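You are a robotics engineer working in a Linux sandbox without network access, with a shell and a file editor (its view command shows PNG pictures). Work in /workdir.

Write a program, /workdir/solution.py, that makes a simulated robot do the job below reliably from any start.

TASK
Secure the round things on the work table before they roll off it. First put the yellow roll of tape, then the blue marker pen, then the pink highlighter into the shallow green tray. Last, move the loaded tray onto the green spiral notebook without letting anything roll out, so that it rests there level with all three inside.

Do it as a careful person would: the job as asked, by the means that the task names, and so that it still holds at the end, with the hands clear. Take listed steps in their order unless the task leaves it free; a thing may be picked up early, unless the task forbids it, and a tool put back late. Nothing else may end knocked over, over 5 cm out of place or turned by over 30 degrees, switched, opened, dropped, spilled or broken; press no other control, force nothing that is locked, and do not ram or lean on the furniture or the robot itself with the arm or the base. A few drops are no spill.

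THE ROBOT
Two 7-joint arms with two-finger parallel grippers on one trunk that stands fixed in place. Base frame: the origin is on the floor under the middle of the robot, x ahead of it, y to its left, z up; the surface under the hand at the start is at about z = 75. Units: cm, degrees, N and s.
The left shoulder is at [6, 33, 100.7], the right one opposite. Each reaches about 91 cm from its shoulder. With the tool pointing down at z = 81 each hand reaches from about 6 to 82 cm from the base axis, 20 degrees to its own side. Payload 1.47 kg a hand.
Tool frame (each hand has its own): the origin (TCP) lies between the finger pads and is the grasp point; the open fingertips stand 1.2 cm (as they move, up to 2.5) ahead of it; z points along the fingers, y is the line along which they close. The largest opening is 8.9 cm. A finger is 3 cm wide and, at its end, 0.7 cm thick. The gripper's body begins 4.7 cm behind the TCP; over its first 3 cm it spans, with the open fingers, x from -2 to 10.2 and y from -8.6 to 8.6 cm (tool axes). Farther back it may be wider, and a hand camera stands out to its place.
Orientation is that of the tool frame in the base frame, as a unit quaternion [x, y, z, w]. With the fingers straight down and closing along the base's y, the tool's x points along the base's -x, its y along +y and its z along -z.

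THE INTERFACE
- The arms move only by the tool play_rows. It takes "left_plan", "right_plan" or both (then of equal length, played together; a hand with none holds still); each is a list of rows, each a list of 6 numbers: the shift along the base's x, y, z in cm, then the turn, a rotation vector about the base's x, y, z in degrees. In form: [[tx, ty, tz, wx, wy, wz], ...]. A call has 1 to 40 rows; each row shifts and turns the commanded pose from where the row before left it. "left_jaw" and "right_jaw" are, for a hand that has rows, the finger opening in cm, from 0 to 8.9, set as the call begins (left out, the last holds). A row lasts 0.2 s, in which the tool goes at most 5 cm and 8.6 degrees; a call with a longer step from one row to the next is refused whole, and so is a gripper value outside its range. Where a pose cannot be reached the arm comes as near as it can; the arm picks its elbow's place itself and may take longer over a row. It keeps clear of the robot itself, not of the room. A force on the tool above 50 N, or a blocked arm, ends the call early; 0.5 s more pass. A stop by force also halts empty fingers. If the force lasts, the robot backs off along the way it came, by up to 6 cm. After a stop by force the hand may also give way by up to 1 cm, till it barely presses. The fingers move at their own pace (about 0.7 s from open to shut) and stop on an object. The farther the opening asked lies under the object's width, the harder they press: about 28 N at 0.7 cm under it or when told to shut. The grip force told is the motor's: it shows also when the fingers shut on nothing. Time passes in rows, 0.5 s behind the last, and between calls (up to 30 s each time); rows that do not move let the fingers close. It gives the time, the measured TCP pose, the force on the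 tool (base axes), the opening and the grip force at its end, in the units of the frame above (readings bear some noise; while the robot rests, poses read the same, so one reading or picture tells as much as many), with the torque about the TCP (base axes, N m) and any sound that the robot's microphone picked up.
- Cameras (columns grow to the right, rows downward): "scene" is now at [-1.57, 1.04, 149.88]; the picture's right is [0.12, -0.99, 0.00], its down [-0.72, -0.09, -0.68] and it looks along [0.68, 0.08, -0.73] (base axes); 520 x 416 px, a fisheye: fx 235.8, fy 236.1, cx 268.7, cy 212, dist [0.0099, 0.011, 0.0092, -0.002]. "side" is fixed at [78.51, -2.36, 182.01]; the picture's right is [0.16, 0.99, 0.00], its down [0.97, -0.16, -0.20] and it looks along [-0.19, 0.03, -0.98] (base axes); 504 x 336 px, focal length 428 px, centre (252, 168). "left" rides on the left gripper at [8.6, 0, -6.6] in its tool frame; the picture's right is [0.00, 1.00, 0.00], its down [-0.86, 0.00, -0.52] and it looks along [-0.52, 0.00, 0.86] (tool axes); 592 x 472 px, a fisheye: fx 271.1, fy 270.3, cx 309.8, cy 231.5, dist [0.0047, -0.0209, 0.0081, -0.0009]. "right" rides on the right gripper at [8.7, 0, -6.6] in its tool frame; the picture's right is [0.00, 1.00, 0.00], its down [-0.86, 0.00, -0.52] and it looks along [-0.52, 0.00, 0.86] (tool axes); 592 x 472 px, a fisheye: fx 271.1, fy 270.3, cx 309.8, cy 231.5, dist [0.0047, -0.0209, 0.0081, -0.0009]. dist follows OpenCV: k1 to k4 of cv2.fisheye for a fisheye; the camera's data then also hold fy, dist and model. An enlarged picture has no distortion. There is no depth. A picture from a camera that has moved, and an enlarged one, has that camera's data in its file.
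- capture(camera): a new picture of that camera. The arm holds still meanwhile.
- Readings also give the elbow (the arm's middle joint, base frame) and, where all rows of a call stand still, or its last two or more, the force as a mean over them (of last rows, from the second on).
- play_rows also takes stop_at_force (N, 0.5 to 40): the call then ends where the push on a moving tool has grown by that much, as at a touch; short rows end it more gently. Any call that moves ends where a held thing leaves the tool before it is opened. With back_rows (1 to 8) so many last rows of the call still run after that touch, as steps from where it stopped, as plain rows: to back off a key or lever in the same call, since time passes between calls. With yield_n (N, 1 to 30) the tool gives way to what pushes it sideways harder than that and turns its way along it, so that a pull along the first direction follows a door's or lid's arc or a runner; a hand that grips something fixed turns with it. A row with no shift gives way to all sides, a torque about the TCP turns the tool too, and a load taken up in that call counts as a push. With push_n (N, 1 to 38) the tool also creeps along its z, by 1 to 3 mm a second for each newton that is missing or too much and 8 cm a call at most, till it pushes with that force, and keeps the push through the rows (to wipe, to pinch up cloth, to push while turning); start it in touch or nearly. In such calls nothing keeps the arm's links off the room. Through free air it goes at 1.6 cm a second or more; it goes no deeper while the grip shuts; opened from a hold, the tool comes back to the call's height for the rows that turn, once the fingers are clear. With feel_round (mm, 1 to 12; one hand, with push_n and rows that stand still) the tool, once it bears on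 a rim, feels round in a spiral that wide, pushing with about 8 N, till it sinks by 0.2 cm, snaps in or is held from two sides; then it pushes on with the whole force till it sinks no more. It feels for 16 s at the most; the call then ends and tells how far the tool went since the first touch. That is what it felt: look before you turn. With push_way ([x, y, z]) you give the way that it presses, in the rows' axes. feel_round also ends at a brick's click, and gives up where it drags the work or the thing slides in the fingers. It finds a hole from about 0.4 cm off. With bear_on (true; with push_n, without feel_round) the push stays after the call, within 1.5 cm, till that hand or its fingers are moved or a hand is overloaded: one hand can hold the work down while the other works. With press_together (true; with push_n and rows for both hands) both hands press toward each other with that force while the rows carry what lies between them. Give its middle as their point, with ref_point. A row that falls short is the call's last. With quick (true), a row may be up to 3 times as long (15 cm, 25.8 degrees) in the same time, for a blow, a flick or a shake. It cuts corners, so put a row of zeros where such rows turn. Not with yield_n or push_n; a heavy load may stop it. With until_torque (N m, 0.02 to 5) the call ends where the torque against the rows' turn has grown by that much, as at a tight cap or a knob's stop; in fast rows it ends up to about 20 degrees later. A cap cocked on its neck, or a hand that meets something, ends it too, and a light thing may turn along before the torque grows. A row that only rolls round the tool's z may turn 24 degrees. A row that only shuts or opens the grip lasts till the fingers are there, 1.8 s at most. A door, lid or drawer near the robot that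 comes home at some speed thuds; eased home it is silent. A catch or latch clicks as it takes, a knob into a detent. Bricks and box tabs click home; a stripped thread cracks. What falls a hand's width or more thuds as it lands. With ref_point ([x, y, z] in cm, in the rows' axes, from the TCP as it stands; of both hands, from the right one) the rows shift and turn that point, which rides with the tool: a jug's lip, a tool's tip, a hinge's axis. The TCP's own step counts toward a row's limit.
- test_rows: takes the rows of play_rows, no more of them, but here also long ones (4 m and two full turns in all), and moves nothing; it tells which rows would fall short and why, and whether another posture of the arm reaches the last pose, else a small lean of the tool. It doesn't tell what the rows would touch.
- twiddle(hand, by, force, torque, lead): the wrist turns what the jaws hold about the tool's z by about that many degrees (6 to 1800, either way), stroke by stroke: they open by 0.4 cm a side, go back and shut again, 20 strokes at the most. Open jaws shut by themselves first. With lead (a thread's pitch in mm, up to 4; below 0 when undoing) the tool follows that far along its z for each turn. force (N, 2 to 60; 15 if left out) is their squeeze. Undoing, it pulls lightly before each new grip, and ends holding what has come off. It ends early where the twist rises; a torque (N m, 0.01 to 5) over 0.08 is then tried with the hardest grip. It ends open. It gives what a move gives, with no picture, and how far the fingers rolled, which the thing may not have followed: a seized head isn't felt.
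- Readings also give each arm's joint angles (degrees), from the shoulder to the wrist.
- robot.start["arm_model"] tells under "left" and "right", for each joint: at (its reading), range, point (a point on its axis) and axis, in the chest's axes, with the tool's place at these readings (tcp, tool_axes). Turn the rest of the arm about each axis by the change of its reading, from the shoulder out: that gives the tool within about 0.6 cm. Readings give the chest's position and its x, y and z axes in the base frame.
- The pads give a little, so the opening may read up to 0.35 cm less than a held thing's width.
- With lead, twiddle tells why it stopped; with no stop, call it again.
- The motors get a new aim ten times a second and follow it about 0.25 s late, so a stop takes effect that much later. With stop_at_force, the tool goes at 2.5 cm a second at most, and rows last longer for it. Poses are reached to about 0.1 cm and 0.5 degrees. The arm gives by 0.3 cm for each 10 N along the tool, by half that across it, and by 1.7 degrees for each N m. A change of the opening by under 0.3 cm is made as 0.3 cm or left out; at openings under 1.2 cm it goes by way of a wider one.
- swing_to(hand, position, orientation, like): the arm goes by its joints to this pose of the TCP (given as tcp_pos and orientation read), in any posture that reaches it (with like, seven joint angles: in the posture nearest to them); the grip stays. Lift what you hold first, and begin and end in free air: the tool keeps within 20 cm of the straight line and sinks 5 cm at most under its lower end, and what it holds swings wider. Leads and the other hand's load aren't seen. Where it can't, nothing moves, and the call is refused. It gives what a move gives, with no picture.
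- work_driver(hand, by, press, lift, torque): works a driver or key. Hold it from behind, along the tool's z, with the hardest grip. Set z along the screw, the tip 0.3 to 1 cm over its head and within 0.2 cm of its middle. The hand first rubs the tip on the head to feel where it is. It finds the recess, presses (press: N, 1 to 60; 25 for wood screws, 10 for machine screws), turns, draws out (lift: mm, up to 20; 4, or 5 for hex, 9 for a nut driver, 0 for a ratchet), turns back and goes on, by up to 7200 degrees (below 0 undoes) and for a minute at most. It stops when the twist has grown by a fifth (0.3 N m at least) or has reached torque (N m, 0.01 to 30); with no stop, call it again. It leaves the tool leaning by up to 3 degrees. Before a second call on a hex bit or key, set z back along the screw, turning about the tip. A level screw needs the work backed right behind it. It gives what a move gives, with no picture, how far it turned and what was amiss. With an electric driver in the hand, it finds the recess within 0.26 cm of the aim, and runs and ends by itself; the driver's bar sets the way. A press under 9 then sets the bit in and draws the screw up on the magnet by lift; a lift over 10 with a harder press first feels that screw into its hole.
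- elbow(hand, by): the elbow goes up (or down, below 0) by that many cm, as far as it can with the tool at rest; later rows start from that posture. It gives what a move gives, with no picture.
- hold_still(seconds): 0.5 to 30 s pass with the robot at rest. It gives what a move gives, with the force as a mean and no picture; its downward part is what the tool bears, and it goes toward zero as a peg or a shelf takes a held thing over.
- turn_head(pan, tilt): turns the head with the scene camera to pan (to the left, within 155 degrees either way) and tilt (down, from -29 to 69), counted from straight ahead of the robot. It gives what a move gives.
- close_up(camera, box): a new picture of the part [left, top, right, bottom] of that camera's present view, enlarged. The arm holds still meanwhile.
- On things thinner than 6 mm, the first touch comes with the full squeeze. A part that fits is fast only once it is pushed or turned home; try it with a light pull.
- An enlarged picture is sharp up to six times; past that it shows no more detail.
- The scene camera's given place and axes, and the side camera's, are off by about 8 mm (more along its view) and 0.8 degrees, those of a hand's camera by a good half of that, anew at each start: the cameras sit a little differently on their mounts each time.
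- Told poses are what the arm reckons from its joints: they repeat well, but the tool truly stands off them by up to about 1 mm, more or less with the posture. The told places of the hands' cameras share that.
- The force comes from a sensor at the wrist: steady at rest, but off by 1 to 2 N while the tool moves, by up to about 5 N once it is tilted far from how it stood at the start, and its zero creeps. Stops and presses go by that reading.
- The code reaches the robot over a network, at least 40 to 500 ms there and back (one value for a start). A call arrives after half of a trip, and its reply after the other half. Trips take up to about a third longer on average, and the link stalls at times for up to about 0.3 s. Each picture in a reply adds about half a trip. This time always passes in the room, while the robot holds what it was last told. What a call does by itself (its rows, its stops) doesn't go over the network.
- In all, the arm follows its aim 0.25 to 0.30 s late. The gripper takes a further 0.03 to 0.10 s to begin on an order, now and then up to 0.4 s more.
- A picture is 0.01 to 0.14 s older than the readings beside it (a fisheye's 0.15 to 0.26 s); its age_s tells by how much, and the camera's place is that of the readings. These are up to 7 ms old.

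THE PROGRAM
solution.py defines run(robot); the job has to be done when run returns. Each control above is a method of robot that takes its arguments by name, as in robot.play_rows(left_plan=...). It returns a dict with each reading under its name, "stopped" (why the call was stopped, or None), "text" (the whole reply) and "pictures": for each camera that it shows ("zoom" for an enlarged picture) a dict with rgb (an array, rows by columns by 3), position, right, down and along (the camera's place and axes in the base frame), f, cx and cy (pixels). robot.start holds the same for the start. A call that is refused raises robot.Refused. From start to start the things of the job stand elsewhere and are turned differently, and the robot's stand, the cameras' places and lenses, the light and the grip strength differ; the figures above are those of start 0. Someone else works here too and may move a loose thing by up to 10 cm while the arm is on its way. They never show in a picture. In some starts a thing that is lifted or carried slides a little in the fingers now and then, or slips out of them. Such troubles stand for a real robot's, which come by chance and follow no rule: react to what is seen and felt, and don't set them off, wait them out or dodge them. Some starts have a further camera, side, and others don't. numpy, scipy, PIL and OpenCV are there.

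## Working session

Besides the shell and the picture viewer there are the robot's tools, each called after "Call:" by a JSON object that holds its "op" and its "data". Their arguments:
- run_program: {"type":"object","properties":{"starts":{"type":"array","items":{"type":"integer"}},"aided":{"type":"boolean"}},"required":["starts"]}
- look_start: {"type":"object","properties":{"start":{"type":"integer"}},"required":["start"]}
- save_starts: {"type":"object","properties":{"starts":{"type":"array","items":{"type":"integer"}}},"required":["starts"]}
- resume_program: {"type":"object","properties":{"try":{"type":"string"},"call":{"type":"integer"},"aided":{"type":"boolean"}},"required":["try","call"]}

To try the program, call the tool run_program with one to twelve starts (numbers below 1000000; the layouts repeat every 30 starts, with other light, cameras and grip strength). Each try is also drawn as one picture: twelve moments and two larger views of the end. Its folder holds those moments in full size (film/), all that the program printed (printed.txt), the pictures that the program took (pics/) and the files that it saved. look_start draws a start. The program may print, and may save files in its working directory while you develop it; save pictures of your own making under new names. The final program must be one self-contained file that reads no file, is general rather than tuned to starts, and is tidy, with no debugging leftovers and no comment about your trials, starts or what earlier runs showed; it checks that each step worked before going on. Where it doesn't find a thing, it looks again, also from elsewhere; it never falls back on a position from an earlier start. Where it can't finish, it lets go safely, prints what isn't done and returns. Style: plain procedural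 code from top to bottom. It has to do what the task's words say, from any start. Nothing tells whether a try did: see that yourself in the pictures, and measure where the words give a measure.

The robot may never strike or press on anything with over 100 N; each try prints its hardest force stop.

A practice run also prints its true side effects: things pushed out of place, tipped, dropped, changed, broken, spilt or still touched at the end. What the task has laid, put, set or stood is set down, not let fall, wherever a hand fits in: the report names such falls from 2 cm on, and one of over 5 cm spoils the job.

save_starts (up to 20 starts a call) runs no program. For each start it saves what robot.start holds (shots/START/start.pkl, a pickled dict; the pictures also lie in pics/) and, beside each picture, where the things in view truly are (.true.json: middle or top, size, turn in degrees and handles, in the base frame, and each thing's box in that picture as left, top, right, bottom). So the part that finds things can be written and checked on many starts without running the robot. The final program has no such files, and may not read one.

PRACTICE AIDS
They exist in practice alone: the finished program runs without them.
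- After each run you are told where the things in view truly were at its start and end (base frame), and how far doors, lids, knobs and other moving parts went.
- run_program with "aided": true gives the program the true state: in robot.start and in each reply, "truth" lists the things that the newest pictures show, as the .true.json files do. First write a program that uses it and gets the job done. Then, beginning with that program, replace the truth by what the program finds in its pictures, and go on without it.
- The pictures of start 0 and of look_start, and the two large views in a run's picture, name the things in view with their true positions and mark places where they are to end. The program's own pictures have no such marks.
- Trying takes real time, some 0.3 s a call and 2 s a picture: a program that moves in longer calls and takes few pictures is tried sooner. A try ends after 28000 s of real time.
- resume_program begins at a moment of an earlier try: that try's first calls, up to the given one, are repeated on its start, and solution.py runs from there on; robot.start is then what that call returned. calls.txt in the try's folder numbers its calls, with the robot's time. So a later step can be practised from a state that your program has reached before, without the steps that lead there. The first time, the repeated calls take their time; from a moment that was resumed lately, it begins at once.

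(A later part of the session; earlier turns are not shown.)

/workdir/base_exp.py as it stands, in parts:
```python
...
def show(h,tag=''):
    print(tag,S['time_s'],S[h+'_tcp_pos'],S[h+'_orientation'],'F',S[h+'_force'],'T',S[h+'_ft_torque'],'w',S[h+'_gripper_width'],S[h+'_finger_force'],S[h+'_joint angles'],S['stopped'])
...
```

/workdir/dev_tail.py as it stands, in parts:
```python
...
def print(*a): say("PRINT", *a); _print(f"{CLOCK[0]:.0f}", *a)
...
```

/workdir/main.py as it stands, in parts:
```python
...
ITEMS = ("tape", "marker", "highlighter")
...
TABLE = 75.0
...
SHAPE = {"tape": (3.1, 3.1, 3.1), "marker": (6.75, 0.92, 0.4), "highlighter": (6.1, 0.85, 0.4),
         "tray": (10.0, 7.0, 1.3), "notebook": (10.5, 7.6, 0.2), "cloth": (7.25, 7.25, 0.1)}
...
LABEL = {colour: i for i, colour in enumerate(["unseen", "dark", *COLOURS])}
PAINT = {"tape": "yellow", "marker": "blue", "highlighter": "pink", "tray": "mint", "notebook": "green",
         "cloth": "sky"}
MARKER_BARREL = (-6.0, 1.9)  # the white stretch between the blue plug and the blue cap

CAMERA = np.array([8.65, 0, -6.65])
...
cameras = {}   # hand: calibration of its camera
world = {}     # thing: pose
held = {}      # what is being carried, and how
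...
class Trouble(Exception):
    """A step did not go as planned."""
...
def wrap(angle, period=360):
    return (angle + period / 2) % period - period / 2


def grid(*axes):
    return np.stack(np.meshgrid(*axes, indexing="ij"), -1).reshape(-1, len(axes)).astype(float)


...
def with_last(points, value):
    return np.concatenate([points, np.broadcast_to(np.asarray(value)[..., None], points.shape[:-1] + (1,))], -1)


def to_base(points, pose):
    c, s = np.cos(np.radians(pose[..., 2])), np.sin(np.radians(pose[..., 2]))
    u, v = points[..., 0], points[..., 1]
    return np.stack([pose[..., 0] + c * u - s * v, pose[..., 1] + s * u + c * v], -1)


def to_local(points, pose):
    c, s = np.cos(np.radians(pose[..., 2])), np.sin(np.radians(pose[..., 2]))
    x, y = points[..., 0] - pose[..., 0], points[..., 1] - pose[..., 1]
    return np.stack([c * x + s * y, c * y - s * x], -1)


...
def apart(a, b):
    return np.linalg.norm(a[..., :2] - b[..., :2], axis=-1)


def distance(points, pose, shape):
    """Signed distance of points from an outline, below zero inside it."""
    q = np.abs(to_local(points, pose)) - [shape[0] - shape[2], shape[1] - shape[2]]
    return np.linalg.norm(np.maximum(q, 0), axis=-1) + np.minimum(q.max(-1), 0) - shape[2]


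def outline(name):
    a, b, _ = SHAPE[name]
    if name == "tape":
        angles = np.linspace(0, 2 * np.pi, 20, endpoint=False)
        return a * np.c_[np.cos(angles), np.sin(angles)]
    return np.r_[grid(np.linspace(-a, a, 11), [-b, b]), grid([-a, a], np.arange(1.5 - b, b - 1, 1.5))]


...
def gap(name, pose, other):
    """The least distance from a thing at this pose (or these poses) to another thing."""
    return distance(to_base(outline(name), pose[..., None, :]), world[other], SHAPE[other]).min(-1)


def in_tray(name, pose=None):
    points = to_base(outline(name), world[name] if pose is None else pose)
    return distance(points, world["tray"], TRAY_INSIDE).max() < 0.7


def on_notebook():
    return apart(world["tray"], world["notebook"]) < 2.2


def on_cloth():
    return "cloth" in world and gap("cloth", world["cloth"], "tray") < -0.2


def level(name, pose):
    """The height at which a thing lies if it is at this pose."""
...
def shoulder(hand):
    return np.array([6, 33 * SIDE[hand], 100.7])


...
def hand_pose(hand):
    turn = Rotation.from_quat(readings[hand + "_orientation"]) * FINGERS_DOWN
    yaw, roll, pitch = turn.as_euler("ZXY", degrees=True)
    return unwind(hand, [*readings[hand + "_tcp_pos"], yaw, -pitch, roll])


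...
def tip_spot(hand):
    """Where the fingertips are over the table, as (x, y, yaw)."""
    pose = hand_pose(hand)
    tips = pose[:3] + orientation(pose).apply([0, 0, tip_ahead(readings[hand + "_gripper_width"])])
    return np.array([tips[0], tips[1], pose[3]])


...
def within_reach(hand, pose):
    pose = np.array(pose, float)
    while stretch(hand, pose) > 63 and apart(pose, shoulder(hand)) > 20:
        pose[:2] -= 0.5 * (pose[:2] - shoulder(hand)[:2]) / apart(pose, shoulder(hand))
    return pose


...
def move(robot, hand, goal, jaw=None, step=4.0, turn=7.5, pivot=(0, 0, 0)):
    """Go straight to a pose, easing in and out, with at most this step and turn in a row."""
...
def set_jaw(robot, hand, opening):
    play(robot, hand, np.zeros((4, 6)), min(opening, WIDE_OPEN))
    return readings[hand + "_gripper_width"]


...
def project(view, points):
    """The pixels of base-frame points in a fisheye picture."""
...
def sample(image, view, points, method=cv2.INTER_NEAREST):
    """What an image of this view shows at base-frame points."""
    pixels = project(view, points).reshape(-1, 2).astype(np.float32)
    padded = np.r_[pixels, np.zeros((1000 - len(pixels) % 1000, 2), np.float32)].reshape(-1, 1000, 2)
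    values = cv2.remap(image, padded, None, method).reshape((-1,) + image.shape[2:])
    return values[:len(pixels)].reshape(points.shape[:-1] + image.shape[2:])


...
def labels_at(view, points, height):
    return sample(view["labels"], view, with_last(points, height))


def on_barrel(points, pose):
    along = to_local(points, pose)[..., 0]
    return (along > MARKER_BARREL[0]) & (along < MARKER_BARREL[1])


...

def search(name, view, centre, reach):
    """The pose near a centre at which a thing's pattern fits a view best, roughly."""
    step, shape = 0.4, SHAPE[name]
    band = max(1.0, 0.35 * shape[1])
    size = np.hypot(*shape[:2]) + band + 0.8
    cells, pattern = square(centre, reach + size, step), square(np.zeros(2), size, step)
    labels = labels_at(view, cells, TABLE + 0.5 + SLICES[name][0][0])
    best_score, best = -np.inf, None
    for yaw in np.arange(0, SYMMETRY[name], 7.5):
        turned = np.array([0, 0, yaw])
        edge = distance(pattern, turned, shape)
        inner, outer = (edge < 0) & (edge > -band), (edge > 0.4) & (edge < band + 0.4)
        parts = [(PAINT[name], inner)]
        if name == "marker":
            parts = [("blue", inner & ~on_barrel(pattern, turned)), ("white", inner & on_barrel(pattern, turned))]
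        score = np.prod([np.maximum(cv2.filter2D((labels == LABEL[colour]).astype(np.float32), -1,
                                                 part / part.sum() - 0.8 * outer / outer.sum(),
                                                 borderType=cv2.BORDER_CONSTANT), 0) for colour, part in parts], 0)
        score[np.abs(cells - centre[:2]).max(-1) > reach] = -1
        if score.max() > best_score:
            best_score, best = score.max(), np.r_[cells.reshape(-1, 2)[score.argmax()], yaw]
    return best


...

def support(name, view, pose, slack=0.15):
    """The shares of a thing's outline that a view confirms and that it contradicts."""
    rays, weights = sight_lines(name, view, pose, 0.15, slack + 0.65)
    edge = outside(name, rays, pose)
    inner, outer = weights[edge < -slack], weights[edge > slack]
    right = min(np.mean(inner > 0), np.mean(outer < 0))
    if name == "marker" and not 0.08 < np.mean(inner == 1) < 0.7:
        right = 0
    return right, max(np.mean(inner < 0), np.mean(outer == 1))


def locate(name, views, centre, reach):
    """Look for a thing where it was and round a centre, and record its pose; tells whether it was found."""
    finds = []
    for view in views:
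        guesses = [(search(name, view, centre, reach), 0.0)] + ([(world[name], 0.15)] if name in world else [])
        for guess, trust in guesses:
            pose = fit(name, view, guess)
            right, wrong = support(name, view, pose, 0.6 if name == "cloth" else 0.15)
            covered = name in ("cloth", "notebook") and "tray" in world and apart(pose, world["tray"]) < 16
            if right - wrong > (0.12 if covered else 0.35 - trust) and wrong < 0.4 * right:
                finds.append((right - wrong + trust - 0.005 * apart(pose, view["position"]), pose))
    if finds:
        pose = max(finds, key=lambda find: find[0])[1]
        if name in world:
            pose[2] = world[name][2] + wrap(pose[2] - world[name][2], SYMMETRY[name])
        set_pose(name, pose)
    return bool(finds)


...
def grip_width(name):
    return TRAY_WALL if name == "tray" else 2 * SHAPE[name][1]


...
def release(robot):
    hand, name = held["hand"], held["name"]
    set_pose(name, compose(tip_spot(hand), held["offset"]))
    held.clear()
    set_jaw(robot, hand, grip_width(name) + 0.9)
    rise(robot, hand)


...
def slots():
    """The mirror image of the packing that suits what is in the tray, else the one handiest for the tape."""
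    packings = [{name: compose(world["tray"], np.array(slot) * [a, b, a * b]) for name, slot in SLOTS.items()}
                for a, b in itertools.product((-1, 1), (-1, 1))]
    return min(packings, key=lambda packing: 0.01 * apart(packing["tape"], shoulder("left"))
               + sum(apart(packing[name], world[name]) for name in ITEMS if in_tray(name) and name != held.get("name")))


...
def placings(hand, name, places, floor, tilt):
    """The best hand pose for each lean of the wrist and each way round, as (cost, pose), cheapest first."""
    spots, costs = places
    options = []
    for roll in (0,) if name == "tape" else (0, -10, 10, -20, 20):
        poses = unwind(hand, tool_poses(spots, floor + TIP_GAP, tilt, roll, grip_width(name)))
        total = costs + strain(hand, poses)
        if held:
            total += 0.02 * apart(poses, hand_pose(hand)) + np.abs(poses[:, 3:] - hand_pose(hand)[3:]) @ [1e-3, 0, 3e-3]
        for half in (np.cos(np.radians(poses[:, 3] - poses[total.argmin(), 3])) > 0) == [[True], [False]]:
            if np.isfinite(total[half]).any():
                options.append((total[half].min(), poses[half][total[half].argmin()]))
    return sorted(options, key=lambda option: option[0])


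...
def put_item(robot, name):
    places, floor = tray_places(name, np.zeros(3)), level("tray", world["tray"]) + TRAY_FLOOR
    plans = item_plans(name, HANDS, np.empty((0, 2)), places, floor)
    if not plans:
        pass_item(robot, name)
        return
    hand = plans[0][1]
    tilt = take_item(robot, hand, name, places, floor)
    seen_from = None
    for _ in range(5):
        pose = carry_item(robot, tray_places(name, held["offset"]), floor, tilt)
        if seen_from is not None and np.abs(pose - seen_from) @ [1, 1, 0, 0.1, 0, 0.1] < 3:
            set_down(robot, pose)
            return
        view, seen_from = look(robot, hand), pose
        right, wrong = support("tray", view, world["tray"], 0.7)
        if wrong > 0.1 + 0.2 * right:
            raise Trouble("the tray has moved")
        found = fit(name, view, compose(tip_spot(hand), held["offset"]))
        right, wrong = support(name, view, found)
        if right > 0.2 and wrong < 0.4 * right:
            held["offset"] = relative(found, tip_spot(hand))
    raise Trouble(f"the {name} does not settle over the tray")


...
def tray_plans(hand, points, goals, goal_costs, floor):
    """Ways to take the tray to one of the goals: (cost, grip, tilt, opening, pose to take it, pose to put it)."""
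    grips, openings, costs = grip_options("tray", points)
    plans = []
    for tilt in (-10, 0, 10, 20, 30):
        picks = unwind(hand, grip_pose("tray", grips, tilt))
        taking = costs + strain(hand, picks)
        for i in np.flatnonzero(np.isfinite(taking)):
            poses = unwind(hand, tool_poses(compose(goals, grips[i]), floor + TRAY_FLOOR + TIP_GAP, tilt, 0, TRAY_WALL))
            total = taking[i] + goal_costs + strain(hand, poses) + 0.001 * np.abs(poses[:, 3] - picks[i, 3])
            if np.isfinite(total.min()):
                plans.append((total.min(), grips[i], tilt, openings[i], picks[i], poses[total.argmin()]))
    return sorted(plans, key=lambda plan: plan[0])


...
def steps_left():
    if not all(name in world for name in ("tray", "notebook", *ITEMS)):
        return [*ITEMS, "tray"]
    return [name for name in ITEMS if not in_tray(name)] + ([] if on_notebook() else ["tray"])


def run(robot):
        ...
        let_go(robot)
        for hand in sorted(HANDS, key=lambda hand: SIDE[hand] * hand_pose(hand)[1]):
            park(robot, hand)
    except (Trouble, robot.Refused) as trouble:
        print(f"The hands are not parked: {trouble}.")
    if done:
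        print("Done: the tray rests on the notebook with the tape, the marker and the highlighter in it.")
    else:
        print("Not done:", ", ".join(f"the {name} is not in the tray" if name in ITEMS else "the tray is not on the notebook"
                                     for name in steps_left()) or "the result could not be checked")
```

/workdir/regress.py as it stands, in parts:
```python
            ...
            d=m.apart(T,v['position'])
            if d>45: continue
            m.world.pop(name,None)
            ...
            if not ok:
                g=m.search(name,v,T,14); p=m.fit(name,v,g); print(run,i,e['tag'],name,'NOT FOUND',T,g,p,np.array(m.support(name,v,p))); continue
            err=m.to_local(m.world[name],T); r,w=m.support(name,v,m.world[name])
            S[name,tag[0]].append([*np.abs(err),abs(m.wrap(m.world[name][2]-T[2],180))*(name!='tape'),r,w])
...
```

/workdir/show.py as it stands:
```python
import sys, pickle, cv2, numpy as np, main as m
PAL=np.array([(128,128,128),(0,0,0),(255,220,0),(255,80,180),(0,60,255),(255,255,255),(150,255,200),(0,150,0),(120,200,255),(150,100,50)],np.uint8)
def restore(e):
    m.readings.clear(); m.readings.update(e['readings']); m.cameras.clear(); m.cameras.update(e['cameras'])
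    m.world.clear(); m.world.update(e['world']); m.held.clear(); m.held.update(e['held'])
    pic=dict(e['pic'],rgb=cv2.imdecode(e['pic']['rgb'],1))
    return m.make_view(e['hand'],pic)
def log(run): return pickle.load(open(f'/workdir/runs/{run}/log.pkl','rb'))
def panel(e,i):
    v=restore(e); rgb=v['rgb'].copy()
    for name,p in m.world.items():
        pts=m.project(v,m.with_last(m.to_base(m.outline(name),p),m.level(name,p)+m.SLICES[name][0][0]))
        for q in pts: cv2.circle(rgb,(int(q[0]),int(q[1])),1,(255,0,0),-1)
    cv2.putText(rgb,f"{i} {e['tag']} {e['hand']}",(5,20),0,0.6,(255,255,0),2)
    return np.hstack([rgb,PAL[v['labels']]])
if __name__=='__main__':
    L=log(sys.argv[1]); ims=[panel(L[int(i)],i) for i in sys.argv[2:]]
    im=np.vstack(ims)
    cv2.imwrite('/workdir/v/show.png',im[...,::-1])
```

Call:
{"op": "run_program", "data": {"starts": [35,12,14,19,29,21], "aided": true}}

```text
start 35: the program ran to its end; ended at 297 s after 137 calls; force stops 0; side effects: none; picture: runs/015_start35/film.png
truly, at the start (base frame, cm): insulating tape middle [71.1, 21.1, 75.9], turned 77.0 degrees; small tray top [70.7, -11.5, 75.5], turned 162.0 degrees; marker pen middle [52.3, 5.3, 75.9], turned 146.0 degrees; highlighter middle [55.3, -30.7, 75.8], turned 9.0 degrees; small tray middle [70.7, -11.5, 76.3], turned 162.0 degrees; notebook middle [88.4, -37.5, 75.6], turned -151.0 degrees; sponge middle [79.0, 71.0, 76.6]; stationery drawer middle [63.8, 60.4, 62.3], slid to 0.0 (shut 0.0, open 32.8); power bank middle [81.8, 50.3, 76.5], turned -100.0 degrees
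truly, at the end (base frame, cm): insulating tape middle [86.6, -31.9, 77.6], turned 16.0 degrees; small tray top [88.1, -37.8, 76.7], turned 119.0 degrees; marker pen middle [85.5, -39.3, 77.6], turned 130.0 degrees; highlighter middle [91.3, -39.4, 77.5], turned -30.0 degrees; small tray middle [88.1, -37.8, 77.5], turned 119.0 degrees; notebook middle [88.4, -37.5, 75.6], turned -151.0 degrees
truly, parts that move: stationery drawer slides from 0 (shut) to 328 (open) mm: 0 at the start, 0 to 0 on the way, 0 at the end; gadget drawer slides from 0 (shut) to 328 (open) mm: 0 at the start, 0 to 0 on the way, 0 at the end; lamp head turns from -20 (shut) to 50 (open) degrees: -0.4 at the start, -0.4 to -0.4 on the way, -0.4 at the end; lamp button slides from 0 (shut) to 2 (open) mm: -0 at the start, -0 to -0 on the way, -0 at the end; power bank button slides from 0 (shut) to 1 (open) mm: -0 at the start, -0 to -0 on the way, -0 at the end; blue phone power key slides from 0 (shut) to 1 (open) mm: -0 at the start, -0 to -0 on the way, -0 at the end
296 Done: the tray rests on the notebook with the tape, the marker and the highlighter in it.
{'far': (0.79, 'notebook', 16), 'near': (0.43, 'notebook', 20)} {'left': array([-0.09,  0.06, -0.21]), 'right': array([0.39, 0.09, 0.09])}

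start 12: the program ran to its end; ended at 367 s after 151 calls; force stops 0; side effects: none; picture: runs/015_start12/film.png
truly, at the start (base frame, cm): insulating tape middle [57.1, 20.7, 75.9], turned 87.0 degrees; small tray top [69.9, 0.0, 75.5], turned 74.0 degrees; marker pen middle [56.3, 33.1, 75.9], turned 177.0 degrees; highlighter middle [49.3, -28.5, 75.8], turned -139.0 degrees; small tray middle [69.9, 0.0, 76.3], turned 74.0 degrees; notebook middle [81.2, -27.0, 75.6], turned -6.0 degrees; blue phone middle [80.0, 20.0, 75.4], turned 4.0 degrees; table phone plug middle [82.5, 33.5, 75.3], turned -87.0 degrees
truly, at the end (base frame, cm): insulating tape middle [79.1, -22.0, 77.6], turned 98.0 degrees; small tray top [81.4, -26.8, 76.7], turned 85.0 degrees; marker pen middle [84.2, -26.8, 77.5], turned -105.0 degrees; highlighter middle [78.7, -29.7, 77.5], turned -125.0 degrees; small tray middle [81.4, -26.8, 77.5], turned 85.0 degrees; notebook middle [81.2, -27.0, 75.6], turned -6.0 degrees
truly, parts that move: gadget drawer slides from 0 (shut) to 328 (open) mm: 0 at the start, 0 to 0 on the way, 0 at the end; lamp head turns from -20 (shut) to 50 (open) degrees: -0.4 at the start, -0.4 to -0.4 on the way, -0.4 at the end; lamp button slides from 0 (shut) to 2 (open) mm: -0 at the start, -0 to -0 on the way, -0 at the end; blue phone power key slides from 0 (shut) to 1 (open) mm: -0 at the start, -0 to -0 on the way, -0 at the end; power bank button slides from 0 (shut) to 1 (open) mm: -0 at the start, -0 to -0 on the way, -0 at the end; stationery drawer slides from 0 (shut) to 328 (open) mm: 0 at the start, 0 to 0 on the way, 0 at the end
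141 Looking again: the highlighter has moved.
367 Done: the tray rests on the notebook with the tape, the marker and the highlighter in it.
{'far': (1.42, 'highlighter', 1), 'near': (0.77, 'highlighter', 11)} {'left': array([ 0.39,  0.24, -0.15]), 'right': array([-0.03, -0.81, -0.18])}

start 14: the program ran to its end; ended at 292 s after 150 calls; force stops 0; side effects: none; picture: runs/015_start14/film.png
truly, at the start (base frame, cm): insulating tape middle [49.7, 12.3, 75.9], turned -100.0 degrees; small tray top [72.0, 3.8, 75.5], turned -92.0 degrees; marker pen middle [48.8, 35.1, 75.9], turned -141.0 degrees; highlighter middle [49.3, -7.2, 75.8], turned -165.0 degrees; small tray middle [72.0, 3.8, 76.3], turned -92.0 degrees; notebook middle [68.0, -27.1, 75.6], turned -90.0 degrees; blue phone middle [80.0, 25.0, 75.4], turned 4.0 degrees
truly, at the end (base frame, cm): insulating tape middle [72.8, -25.2, 77.6], turned -173.0 degrees; small tray top [68.2, -27.5, 76.7], turned 180.0 degrees; marker pen middle [67.6, -32.6, 77.6], turned 176.0 degrees; highlighter middle [64.9, -27.4, 77.5], turned 150.0 degrees; small tray middle [68.2, -27.5, 77.5], turned 180.0 degrees; notebook middle [68.0, -27.1, 75.6], turned -90.0 degrees
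truly, parts that move: gadget drawer slides from 0 (shut) to 328 (open) mm: 0 at the start, 0 to 0 on the way, 0 at the end; lamp head turns from -20 (shut) to 50 (open) degrees: -0.4 at the start, -0.4 to -0.4 on the way, -0.4 at the end; lamp button slides from 0 (shut) to 2 (open) mm: -0 at the start, -0 to -0 on the way, -0 at the end; blue phone power key slides from 0 (shut) to 1 (open) mm: -0 at the start, -0 to -0 on the way, -0 at the end; stationery drawer slides from 0 (shut) to 328 (open) mm: 0 at the start, 0 to 0 on the way, 0 at the end
33 Looking again: the tape has moved.
292 Done: the tray rests on the notebook with the tape, the marker and the highlighter in it.
{'far': (1.14, 'highlighter', 6), 'near': (0.85, 'highlighter', 17)} {'left': array([ 0.24,  0.45, -0.57]), 'right': array([ 0.3 , -0.63, -0.36])}

start 19: the program ran to its end; ended at 265 s after 137 calls; force stops 0; side effects: none; picture: runs/015_start19/film.png
truly, at the start (base frame, cm): insulating tape middle [58.8, 16.0, 75.9], turned -48.0 degrees; small tray top [64.6, -7.5, 75.5], turned 0.0 degrees; marker pen middle [62.3, 46.3, 75.9], turned 139.0 degrees; highlighter middle [47.5, 9.0, 75.8], turned -36.0 degrees; small tray middle [64.6, -7.5, 76.3], turned 0.0 degrees; notebook middle [52.9, -33.2, 75.6], turned -47.0 degrees; gadget drawer middle [58.7, -5.5, 62.3], slid to 0.0 (shut 0.0, open 32.8); screen cloth middle [76.7, -3.8, 75.1], its own corners [[82.2, 5.7, 75.1], [68.2, 1.7, 75.2], [71.5, -12.4, 75.0], [85.4, -8.5, 75.1]], 100% lying open; blue phone middle [75.0, 20.0, 75.4], turned 4.0 degrees; table phone plug middle [77.5, 33.5, 75.3], turned -87.0 degrees
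truly, at the end (base frame, cm): insulating tape middle [48.0, -36.0, 77.6], turned 10.0 degrees; small tray top [53.2, -33.4, 76.7], turned 43.0 degrees; marker pen middle [55.5, -35.8, 77.6], turned -127.0 degrees; highlighter middle [54.2, -30.2, 77.5], turned 74.0 degrees; small tray middle [53.2, -33.4, 77.5], turned 43.0 degrees; notebook middle [52.9, -33.2, 75.6], turned -47.0 degrees; power bank middle [76.8, 55.3, 76.5], turned -100.0 degrees; white charger middle [78.0, 42.8, 76.3], turned -95.0 degrees
truly, parts that move: gadget drawer slides from 0 (shut) to 328 (open) mm: 0 at the start, 0 to 0 on the way, 0 at the end; lamp head turns from -20 (shut) to 50 (open) degrees: -0.4 at the start, -0.4 to -0.4 on the way, -0.4 at the end; lamp button slides from 0 (shut) to 2 (open) mm: -0 at the start, -0 to -0 on the way, -0 at the end; blue phone power key slides from 0 (shut) to 1 (open) mm: -0 at the start, -0 to -0 on the way, -0 at the end; power bank button slides from 0 (shut) to 1 (open) mm: -0 at the start, -0 to -0 on the way, -0 at the end; stationery drawer slides from 0 (shut) to 328 (open) mm: 0 at the start, 0 to 0 on the way, 0 at the end
265 Done: the tray rests on the notebook with the tape, the marker and the highlighter in it.
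{'far': (0.78, 'notebook', 23), 'near': (0.44, 'highlighter', 17)} {'left': array([ 0.42,  0.21, -0.06]), 'right': array([0.45, 0.09, 0.  ])}

start 29: the program ran to its end; ended at 249 s after 117 calls; force stops 0; side effects: none; picture: runs/015_start29/film.png
truly, at the start (base frame, cm): insulating tape middle [54.1, 37.3, 75.9], turned -91.0 degrees; small tray top [53.3, 16.7, 75.4], turned 178.0 degrees; marker pen middle [73.5, 15.2, 75.9], turned -96.0 degrees; highlighter middle [56.2, -13.0, 75.8], turned -158.0 degrees; small tray middle [53.3, 16.7, 76.2], turned 178.0 degrees; notebook middle [85.7, -34.4, 75.6], turned -15.0 degrees; table phone plug middle [82.5, 28.5, 75.3], turned -87.0 degrees; white charger middle [83.0, 37.8, 76.3], turned -95.0 degrees; blue phone middle [80.0, 15.0, 75.4], turned 4.0 degrees; table wide usb plug middle [87.5, 37.4, 76.4], turned -95.0 degrees; power bank middle [81.8, 50.3, 76.5], turned -100.0 degrees
truly, at the end (base frame, cm): insulating tape middle [82.7, -39.5, 77.6], turned -9.0 degrees; small tray top [86.1, -34.4, 76.7], turned -105.0 degrees; marker pen middle [89.2, -35.5, 77.6], turned 85.0 degrees; highlighter middle [84.4, -30.5, 77.5], turned -76.0 degrees; small tray middle [86.1, -34.4, 77.5], turned -105.0 degrees; notebook middle [85.7, -34.4, 75.6], turned -15.0 degrees
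truly, parts that move: blue phone power key slides from 0 (shut) to 1 (open) mm: -0 at the start, -0 to -0 on the way, -0 at the end; power bank button slides from 0 (shut) to 1 (open) mm: -0 at the start, -0 to -0 on the way, -0 at the end; stationery drawer slides from 0 (shut) to 328 (open) mm: 0 at the start, 0 to 0 on the way, 0 at the end; gadget drawer slides from 0 (shut) to 328 (open) mm: 0 at the start, 0 to 0 on the way, 0 at the end; lamp button slides from 0 (shut) to 2 (open) mm: -0 at the start, -0 to -0 on the way, -0 at the end; lamp head turns from -20 (shut) to 50 (open) degrees: -0.4 at the start, -0.4 to -0.4 on the way, -0.4 at the end
36 Looking again: the tape has moved.
249 Done: the tray rests on the notebook with the tape, the marker and the highlighter in it.
{'far': (1.23, 'notebook', 23), 'near': (0.42, 'tape', 4)} {'left': array([ 0.3 , -0.21, -0.63]), 'right': array([-0.54,  0.18,  1.2 ])}

start 21: the program ran to its end; ended at 394 s after 175 calls; force stops 0; side effects: none; picture: runs/015_start21/film.png
truly, at the start (base frame, cm): insulating tape middle [43.6, 30.2, 75.9], turned -57.0 degrees; small tray top [64.0, -12.3, 75.5], turned -86.0 degrees; marker pen middle [57.1, 33.7, 75.9], turned -101.0 degrees; highlighter middle [42.9, -15.2, 75.8], turned -61.0 degrees; small tray middle [64.0, -12.3, 76.3], turned -86.0 degrees; notebook middle [53.4, -37.2, 75.6], turned -54.0 degrees; blue phone middle [75.0, 15.0, 75.4], turned 4.0 degrees; table phone plug middle [77.5, 28.5, 75.3], turned -87.0 degrees; gadget drawer middle [58.7, -10.5, 62.3], slid to 0.0 (shut 0.0, open 32.8); white charger middle [78.0, 37.8, 76.3], turned -95.0 degrees; screen cloth middle [76.7, -8.8, 75.1], its own corners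 [[82.2, 0.7, 75.1], [68.6, -3.2, 75.0], [71.5, -17.4, 75.1], [85.4, -13.5, 75.1]], 100% lying open; table wide usb plug middle [82.5, 37.4, 76.4], turned -95.0 degrees
truly, at the end (base frame, cm): insulating tape middle [56.2, -33.4, 77.6], turned -113.0 degrees; small tray top [53.7, -37.3, 76.7], turned -143.0 degrees; marker pen middle [54.8, -41.1, 77.6], turned 21.0 degrees; highlighter middle [49.9, -37.4, 77.5], turned 1.0 degrees; small tray middle [53.7, -37.3, 77.5], turned -143.0 degrees; notebook middle [53.4, -37.2, 75.6], turned -54.0 degrees; power bank middle [76.8, 50.3, 76.5], turned -100.0 degrees; white charger middle [78.0, 37.8, 76.3], turned -95.0 degrees
truly, parts that move: gadget drawer slides from 0 (shut) to 328 (open) mm: 0 at the start, 0 to 0 on the way, 0 at the end; lamp head turns from -20 (shut) to 50 (open) degrees: -0.4 at the start, -0.4 to -0.4 on the way, -0.4 at the end; lamp button slides from 0 (shut) to 2 (open) mm: -0 at the start, -0 to -0 on the way, -0 at the end; stationery drawer slides from 0 (shut) to 328 (open) mm: 0 at the start, 0 to 0 on the way, 0 at the end; blue phone power key slides from 0 (shut) to 1 (open) mm: -0 at the start, -0 to -0 on the way, -0 at the end; power bank button slides from 0 (shut) to 1 (open) mm: -0 at the start, -0 to -0 on the way, -0 at the end
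40 Looking again: the tape has moved.
88 Looking again: the tape slipped out of the fingers.
393 Done: the tray rests on the notebook with the tape, the marker and the highlighter in it.
{'far': (1.11, 'notebook', 33), 'near': (0.69, 'notebook', 20)} {'left': array([-0.6 ,  0.  , -0.15]), 'right': array([ 0.42,  0.15, -0.15])}
```

```bash
cd /workdir && cat > brief.py <<'EOF'
import sys,glob,re,numpy as np
for pat in sys.argv[1:]:
  for d in sorted(glob.glob('/workdir/runs/'+pat)):
    try: L=open(d+'/detail.txt').read().splitlines()
    except FileNotFoundError: continue
    low=[l.split()[3] for l in L if ' lower ' in l]
    sup=[(l.split()[2][:2],re.findall(r'\[([^\]]*)\]',l)[-1].split()) for l in L if ' support ' in l]
    print(d.split('/')[-1],'lower',' '.join(low)); print('   sup',' '.join(f"{n}:{a[0]}/{a[1]}" for n,a in sup))
    print('   unreachable',sum('unreachable' in l for l in L),'swings',sum('SWING' in l for l in L)-2, 'notfound',[l.split()[0]+l.split()[2] for l in L if 'locate' in l and 'False' in l])
    for l in L:
        if 'STOPPED' in l: print('   ',l[:90])
EOF
python3 brief.py '015_*'; grep -B3 -A3 "PRINT Looking" runs/015_start12/detail.txt runs/015_start21/detail.txt | cut -d- -f2- | cut -c1-130
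```

```text
015_start12 lower 0.01 -0.06 0.04 -0.39 -0.01 -0.14 0.0 -0.05 -0.03 -0.15 0.07
   sup tr:0.72/0.1 ta:0.34/0.42 tr:0.46/0.07 ma:0.45/0.07 tr:0.59/0.06 hi:0.43/0.
   unreachable 0 swings 0 notfound ['362notebook']
015_start14 lower 0.06 -0.04 0.08 -0.36 0.04 -0.07 0.15 -0.02 -0.02 -0.06 -0.09
   sup tr:0.74/0.11 ta:0.39/0.42 tr:0.46/0.08 ma:0.46/0.07 tr:0.68/0.06 hi:0.44/0.
   unreachable 0 swings 0 notfound ['288notebook']
015_start19 lower 0.09 0.04 0.1 -0.02 0.11 0.02 0.19 0.01 -0.07 0.01 -0.05
   sup tr:0.5/0.11 ta:0.34/0.47 tr:0.65/0.02 ma:0.48/0.03 tr:0.63/0.02 hi:0.38/0.
   unreachable 0 swings 0 notfound ['262notebook']
015_start21 lower 0.04 0.06 -0.02 0.05 -0.35 0.03 -0.03 0.12 -0.04 0.73 -0.08 -0.12
   sup tr:0.7/0.1 ta:0.56/0.11 tr:0.52/0.06 ma:0.46/0.05 tr:0.64/0.05 hi:0.4/0.
   unreachable 0 swings 0 notfound ['389notebook']
    88 STOPPED stopped in row 8 (left hand): the held thing left the tool; the commanded pose 
015_start29 lower 0.04 -0.03 0.09 -0.04 0.04 -0.14 -0.06 -0.12
   sup tr:0.48/0.1 ta:0.39/0.28 tr:0.58/0. ma:0.46/0.11 tr:0.56/0.02 hi:0.41/0.
   unreachable 0 swings 0 notfound ['244notebook']
015_start35 lower 0.05 -0.01 0.03 -0.04 0.03 -0.04 0.11 -0.09 -0.13 -0.08 -0.12
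   sup tr:0.54/0.1 ta:0.63/0.16 tr:0.67/0.03 ma:0.46/0.08 tr:0.52/0. hi:0.44/0.
   unreachable 0 swings 0 notfound ['275notebook', '292notebook']
136 TAKE right highlighter [0. 0. 0.] 0 3.5
141 view 12 take highlighter right
141   locate highlighter True [ 55.8  -35.16  50.17] err [-0.3  -0.26  1.17]
runs/015_start12/detail.txt:141 PRINT Looking again: the highlighter has moved.
146 SURVEY
152 view 13 survey  left
152 view 14 survey  right
-
37 TAKE left tape [0. 0. 0.] 0 8.0
40 view 4 take tape left
40   locate tape True [47.23 36.12  0.  ] err [-0.07  0.02  0.  ]
runs/015_start21/detail.txt:40 PRINT Looking again: the tape has moved.
45 SURVEY
50 view 5 survey  left
50 view 6 survey  right
-
72   locate tape True [47.34 36.13  0.  ] err [0.04 0.03 0.  ]
80   lower left 0.04 [47.4  36.07 76.58  0.23 -0.    0.  ] 8.0
88 STOPPED stopped in row 8 (left hand): the held thing left the tool; the commanded pose is now the measured o
runs/015_start21/detail.txt:88 PRINT Looking again: the tape slipped out of the fingers.
96 SURVEY
101 view 10 survey  left
101 view 11 survey  right
```

View /workdir/runs/015_start14/film.png

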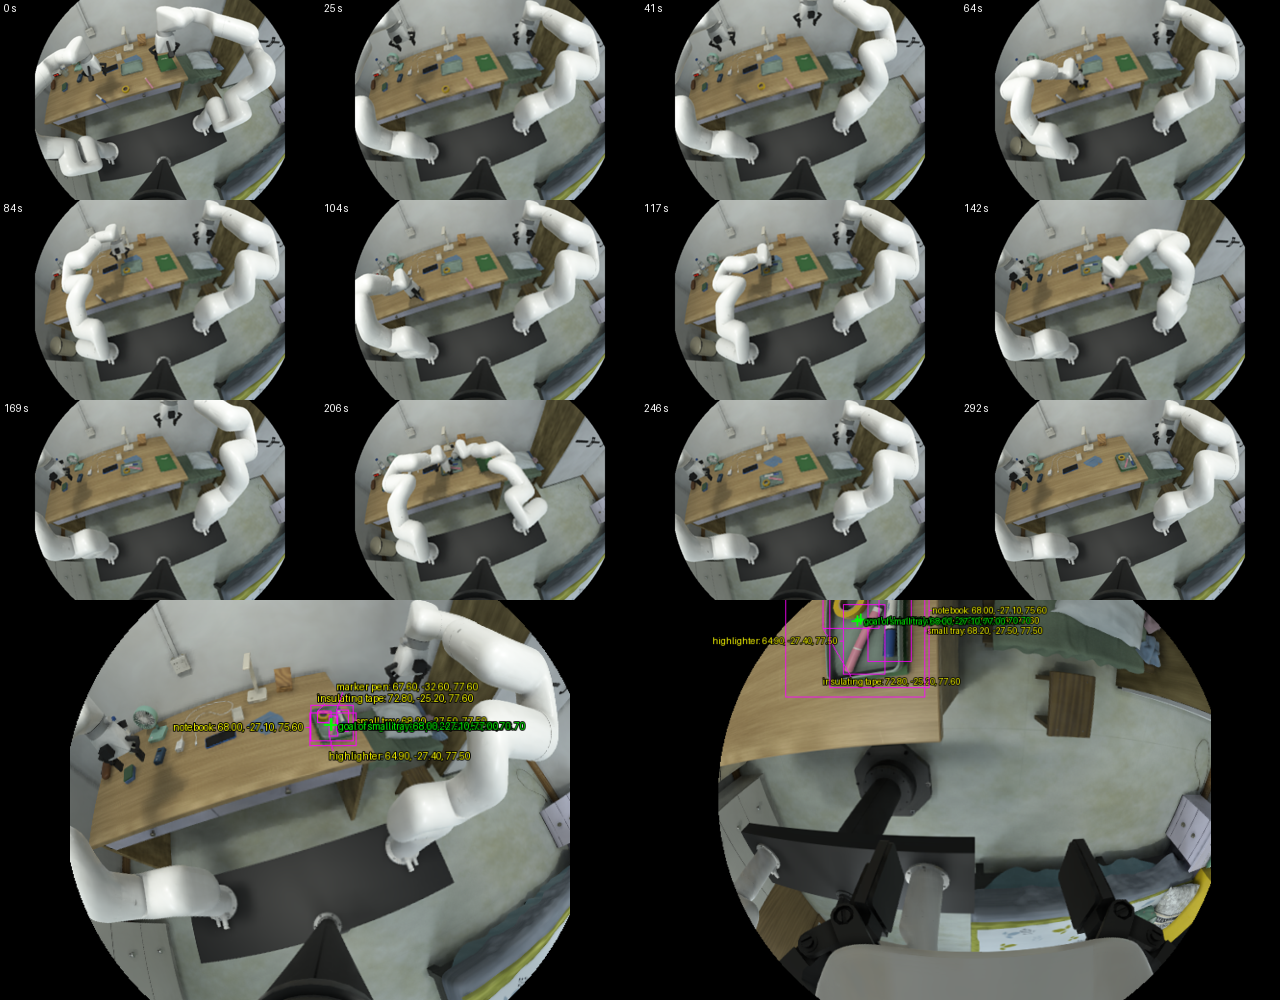

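```bash
cd /workdir && python3 - <<'EOF'
import show, cv2, numpy as np, main as m
L=show.log('014_start0'); out=[]
for i in (23,24):
    e=L[i]; v=show.restore(e); c=m.project(v,np.array([52.4,5.9,76.])).astype(int)
    sl=np.s_[c[1]-65:c[1]+65,c[0]-65:c[0]+65]
    out+= [cv2.resize(v['rgb'][sl],None,fx=2.3,fy=2.3,interpolation=0),cv2.resize(show.PAL[v['labels']][sl],None,fx=2.3,fy=2.3,interpolation=0)]
    print(e['cameras'][e['hand']])
cv2.imwrite('v/show.png',np.hstack(out)[...,::-1])
EOF
```

```text
{'error': array([-0.48, -0.09,  0.48]), 'white': array([ 0.00368963, -0.00452809], dtype=float32), 'wood': array([ 0.14150341, -0.28618276], dtype=float32)}
{'error': array([0.03, 0.  , 0.24]), 'white': array([ 0.006048  , -0.00991812], dtype=float32), 'wood': array([ 0.14700373, -0.29464954], dtype=float32)}
```

View /workdir/v/show.png

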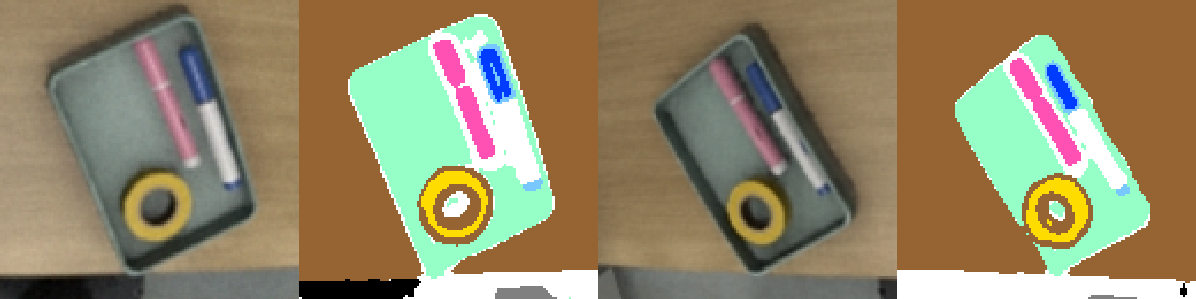

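```bash
cd /workdir && python3 - <<'EOF'
s=open('main.py').read()
def rep(a,b,n=1):
    global s
    assert s.count(a)==n,(s.count(a),a)
    s=s.replace(a,b)
rep('MARKER_BARREL = (-6.0, 1.9)  # the white stretch between the blue plug and the blue cap\n',
'''# The stretches along a pen that are white: the marker's barrel, and either end of the highlighter.
WHITE_PARTS = {"marker": [(-6.0, 1.9)], "highlighter": [(-7.0, -5.0), (5.0, 7.0)]}
# How far the seen edge of a thing may lie off its outline.
SLACK = {"tape": 0.15, "marker": 0.15, "highlighter": 0.15, "tray": 0.35, "notebook": 0.35, "cloth": 0.6}
''')
a=s.index('def on_barrel('); b=s.index('def search(')
s=s[:a]+'''def on_white_part(name, points, pose):
    along = to_local(points, pose)[..., 0]
    return np.any([(along > first) & (along < last) for first, last in WHITE_PARTS[name]], 0)


def votes(name, labels, points, pose):
    """For each label: above 0 if it speaks for the thing, below 0 if against, 0 if it may be hiding it."""
    table = np.full(len(LABEL), -1.0)
    hiding = ["white"] if name in ITEMS else ["yellow", "pink", "blue", "white", "mint"]
    table[[LABEL[colour] for colour in ["unseen", "dark", *hiding]]] = 0
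    table[LABEL[PAINT[name]]] = 1
    if name == "marker":
        table[LABEL["sky"]] = 0.2
    if name in WHITE_PARTS:
        white = np.where(on_white_part(name, points, pose), 0.2, -0.2)
        return np.where(labels == LABEL["white"], white, table[labels])
    return table[labels]


'''+s[b:]
rep('''            parts = [("blue", inner & ~on_barrel(pattern, turned)), ("white", inner & on_barrel(pattern, turned))]
''','''            barrel = on_white_part(name, pattern, turned)
            parts = [("blue", inner & ~barrel), ("white", inner & barrel)]
''')
rep('def support(name, view, pose, slack=0.15):','def support(name, view, pose, slack):')
rep('''    if name == "marker" and not 0.08 < np.mean(inner == 1) < 0.7:
        right = 0
''','''    if name in WHITE_PARTS and np.mean(inner == 1) < 0.08:
        right = 0
''')
rep('0.6 if name == "cloth" else 0.15)','SLACK[name])')
rep('support(name, view, found)','support(name, view, found, SLACK[name])')
rep('''def on_notebook():''','''def stowed(name):
    """Whether an item lies on the tray's floor, and neither across the rim nor on an earlier item."""
    axis = to_base(grid(np.linspace(-5.5, 5.5, 23), [0]), world[name])
    return in_tray(name) and all(distance(axis, world[other], SHAPE[other]).min() > 0
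                                 for other in ITEMS[:ITEMS.index(name)])


def on_notebook():''')
rep('''    return "cloth" in world and gap("cloth", world["cloth"], "tray") < -0.2
''','''    return "cloth" in world and gap("cloth", world["cloth"], "tray") < 0.5 and level("tray", world["tray"]) == TABLE
''')
rep('[name for name in ITEMS if not in_tray(name)]','[name for name in ITEMS if not stowed(name)]')
rep('for tilt in (-10, 0, 10, 20, 30):','for tilt in (-10, 0, 10, 20, 30, 40):')
rep('''        for half in (np.cos(np.radians(poses[:, 3] - poses[total.argmin(), 3])) > 0) == [[True], [False]]:
''','''        same_way = np.abs(wrap(poses[:, 3] - poses[total.argmin(), 3])) < 90
        for half in (same_way, ~same_way):
''')
rep('''    return min(packings, key=lambda packing: 0.01 * apart(packing["tape"], shoulder("left"))
               + sum(apart(packing[name], world[name]) for name in ITEMS if in_tray(name) and name != held.get("name")))
''','''    loaded = [name for name in ITEMS if stowed(name) and name != held.get("name")]
    return min(packings, key=lambda packing: 0.01 * apart(packing["tape"], shoulder("left"))
               + sum(apart(packing[name], world[name]) for name in loaded))
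''')
rep('''        print("Not done:", ", ".join(f"the {name} is not in the tray" if name in ITEMS else "the tray is not on the notebook"
                                     for name in steps_left()) or "the result could not be checked")
''','''        undone = [f"the {name} into the tray" if name in ITEMS else "the tray onto the notebook"
                  for name in steps_left()]
        print("Not done:", ", ".join(undone) or "the last check of the result")
''')
open('main.py','w').write(s)
t=open('dev_tail.py').read().replace('def support(name, view, pose, slack=0.15):','def support(name, view, pose, slack):')
open('dev_tail.py','w').write(t)
t=open('regress.py').read().replace('m.support(name,v,p)','m.support(name,v,p,m.SLACK[name])').replace('m.support(name,v,m.world[name])','m.support(name,v,m.world[name],m.SLACK[name])').replace("if d>45: continue","if d>45 or (name=='notebook' and m.apart(T,np.array(e['truth']['tray']['centre']))<3): continue")
open('regress.py','w').write(t)
EOF
awk 'length>120{print FILENAME": "FNR": "length}' main.py; timeout 570 python3 regress.py highlighter,tray '014_start0' '014_start24' '015_*'
```

```text
015_start12 1 survey  highlighter err [1.45 0.11] 0.8 0.02
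015_start12 11 look_over highlighter highlighter err [ 0.76 -0.11] 0.83 0.03
015_start12 19 look_over tray highlighter err [ 0.66 -0.  ] 0.83 0.03
015_start12 22 look_over tray highlighter err [0.67 0.04] 0.84 0.04
015_start12 26 look_over tray highlighter err [ 0.73 -0.04] 0.86 0.04
015_start14 16 look_over highlighter highlighter err [0.66 0.04] 0.78 0.03
015_start14 17 take highlighter highlighter err [ 0.86 -0.08] 0.79 0.03
('tray', 'survey') 44 mean [0.24 0.31 0.4  0.92 0.03] max [0.61 0.99 1.68 0.99 0.16] min r 0.64
('highlighter', 'survey') 37 mean [0.34 0.2  0.53 0.87 0.02] max [1.45 0.75 1.45 0.99 0.05] min r 0.72
('tray', 'look_over') 69 mean [0.1  0.09 0.37 0.92 0.03] max [0.33 0.24 1.14 1.   0.11] min r 0.71
('highlighter', 'look_over') 48 mean [0.28 0.08 0.44 0.9  0.03] max [0.76 0.23 1.14 0.97 0.04] min r 0.78
('highlighter', 'take') 9 mean [0.27 0.05 0.6  0.94 0.03] max [0.86 0.08 1.11 0.98 0.03] min r 0.79
('tray', 'take') 16 mean [0.09 0.09 0.46 0.76 0.02] max [0.22 0.25 0.98 0.89 0.04] min r 0.69
```

```bash
cd /workdir && python3 - <<'EOF'
import show, cv2, numpy as np, main as m
out=[]
for run,i in (('015_start12',11),('015_start12',19),('015_start14',17),('015_start35',12)):
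    e=show.log(run)[i]; v=show.restore(e); t=e['truth']['highlighter']; T=np.array([*t['centre'][:2],t['yaw']])
    z=t['centre'][2]
    g=m.to_base(m.grid(np.arange(-2,2,0.04),np.arange(-7.5,7.5,0.025))[:,::-1],T).reshape(100,-1,2)
    a=m.sample(v['rgb'],v,m.with_last(g,z)); b=show.PAL[m.labels_at(v,g,z)]
    for im in (a,b):
        for u in (-6.1,6.1): im[:,int((u+7.5)/0.025)]=(255,0,0)
    out.append(np.hstack([a,b])); print(t)
cv2.imwrite('v/show.png',np.vstack(out)[...,::-1])
EOF
```

```text
{'name': 'highlighter', 'centre': [49.3, -28.5, 75.8], 'size': [12.2, 1.7, 1.7], 'yaw': -139.0, 'tilt': 0, 'foot_top_z': [75.0, 76.7]}
{'name': 'highlighter', 'centre': [66.7, -2.5, 76.3], 'size': [12.2, 1.7, 1.7], 'yaw': -135.0, 'tilt': 72, 'foot_top_z': [75.2, 77.3]}
{'name': 'highlighter', 'centre': [49.3, -7.2, 75.8], 'size': [12.2, 1.7, 1.7], 'yaw': -165.0, 'tilt': 0, 'foot_top_z': [75.0, 76.7]}
{'name': 'highlighter', 'centre': [55.3, -30.7, 75.8], 'size': [12.2, 1.7, 1.7], 'yaw': 9.0, 'tilt': 0, 'foot_top_z': [75.0, 76.7]}
```

View /workdir/v/show.png

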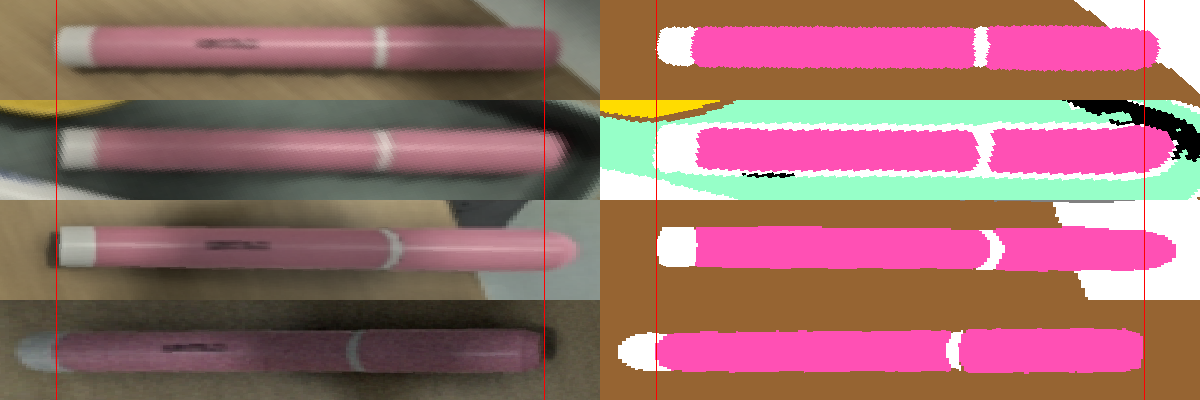

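```bash
cd /workdir && python3 - <<'EOF'
s=open('main.py').read()
def rep(a,b,n=1):
    global s
    assert s.count(a)==n,(s.count(a),a)
    s=s.replace(a,b)
rep('''        table[LABEL["sky"]] = 0.2
''','''        table[LABEL["sky"]] = 0.2
    if name == "highlighter":
        table[LABEL["dark"]] = -0.2
''')
rep('TRAY_INSIDE).max() < 0.7','TRAY_INSIDE).max() < 0.8')
open('main.py','w').write(s)
EOF
cat > inject_tail.py <<'EOF'

# ---- recovery drill: let go of things at random spots
DROPPED = set(); _carry_item, _carry_tray = carry_item, carry_tray
def rng(): return np.random.default_rng(int(abs(cameras["left"]["wood"][0]) * 1e6) + len(DROPPED))
def carry_item(robot, places, floor, tilt):
    name, hand = held["name"], held["hand"]
    pose = _carry_item(robot, places, floor, tilt)
    if name not in DROPPED:
        r = rng(); DROPPED.add(name)
        spot = to_base(r.uniform(-1, 1, 2) * [7, 6], world["tray"])
        goal = within_reach(hand, np.r_[pose[:2] + spot - tip_spot(hand)[:2], pose[2] + 3.2, pose[3] + r.uniform(-30, 30), pose[4:]])
        move(robot, hand, goal); set_jaw(robot, hand, grip_width(name) + 1)
        held["least_width"] = 99
        raise Trouble(f"DRILL {name}")
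    return pose
def carry_tray(robot, pose, step):
    hand = held["hand"]
    if hand == "right" and "tray" not in DROPPED:
        r = rng(); DROPPED.add("tray"); here = hand_pose(hand)
        left = r.uniform(4, 15) / apart(pose, here)
        _carry_tray(robot, pose + left * (here - pose), step); set_jaw(robot, hand, 1.6)
        held["least_width"] = 99
        raise Trouble("DRILL tray")
    _carry_tray(robot, pose, step)
_let_go = let_go
def let_go(robot):
    if held.get("least_width") == 99: release(robot)
    _let_go(robot)
EOF
cat main.py dev_tail.py inject_tail.py > solution.py
```

```text
(no output)
```

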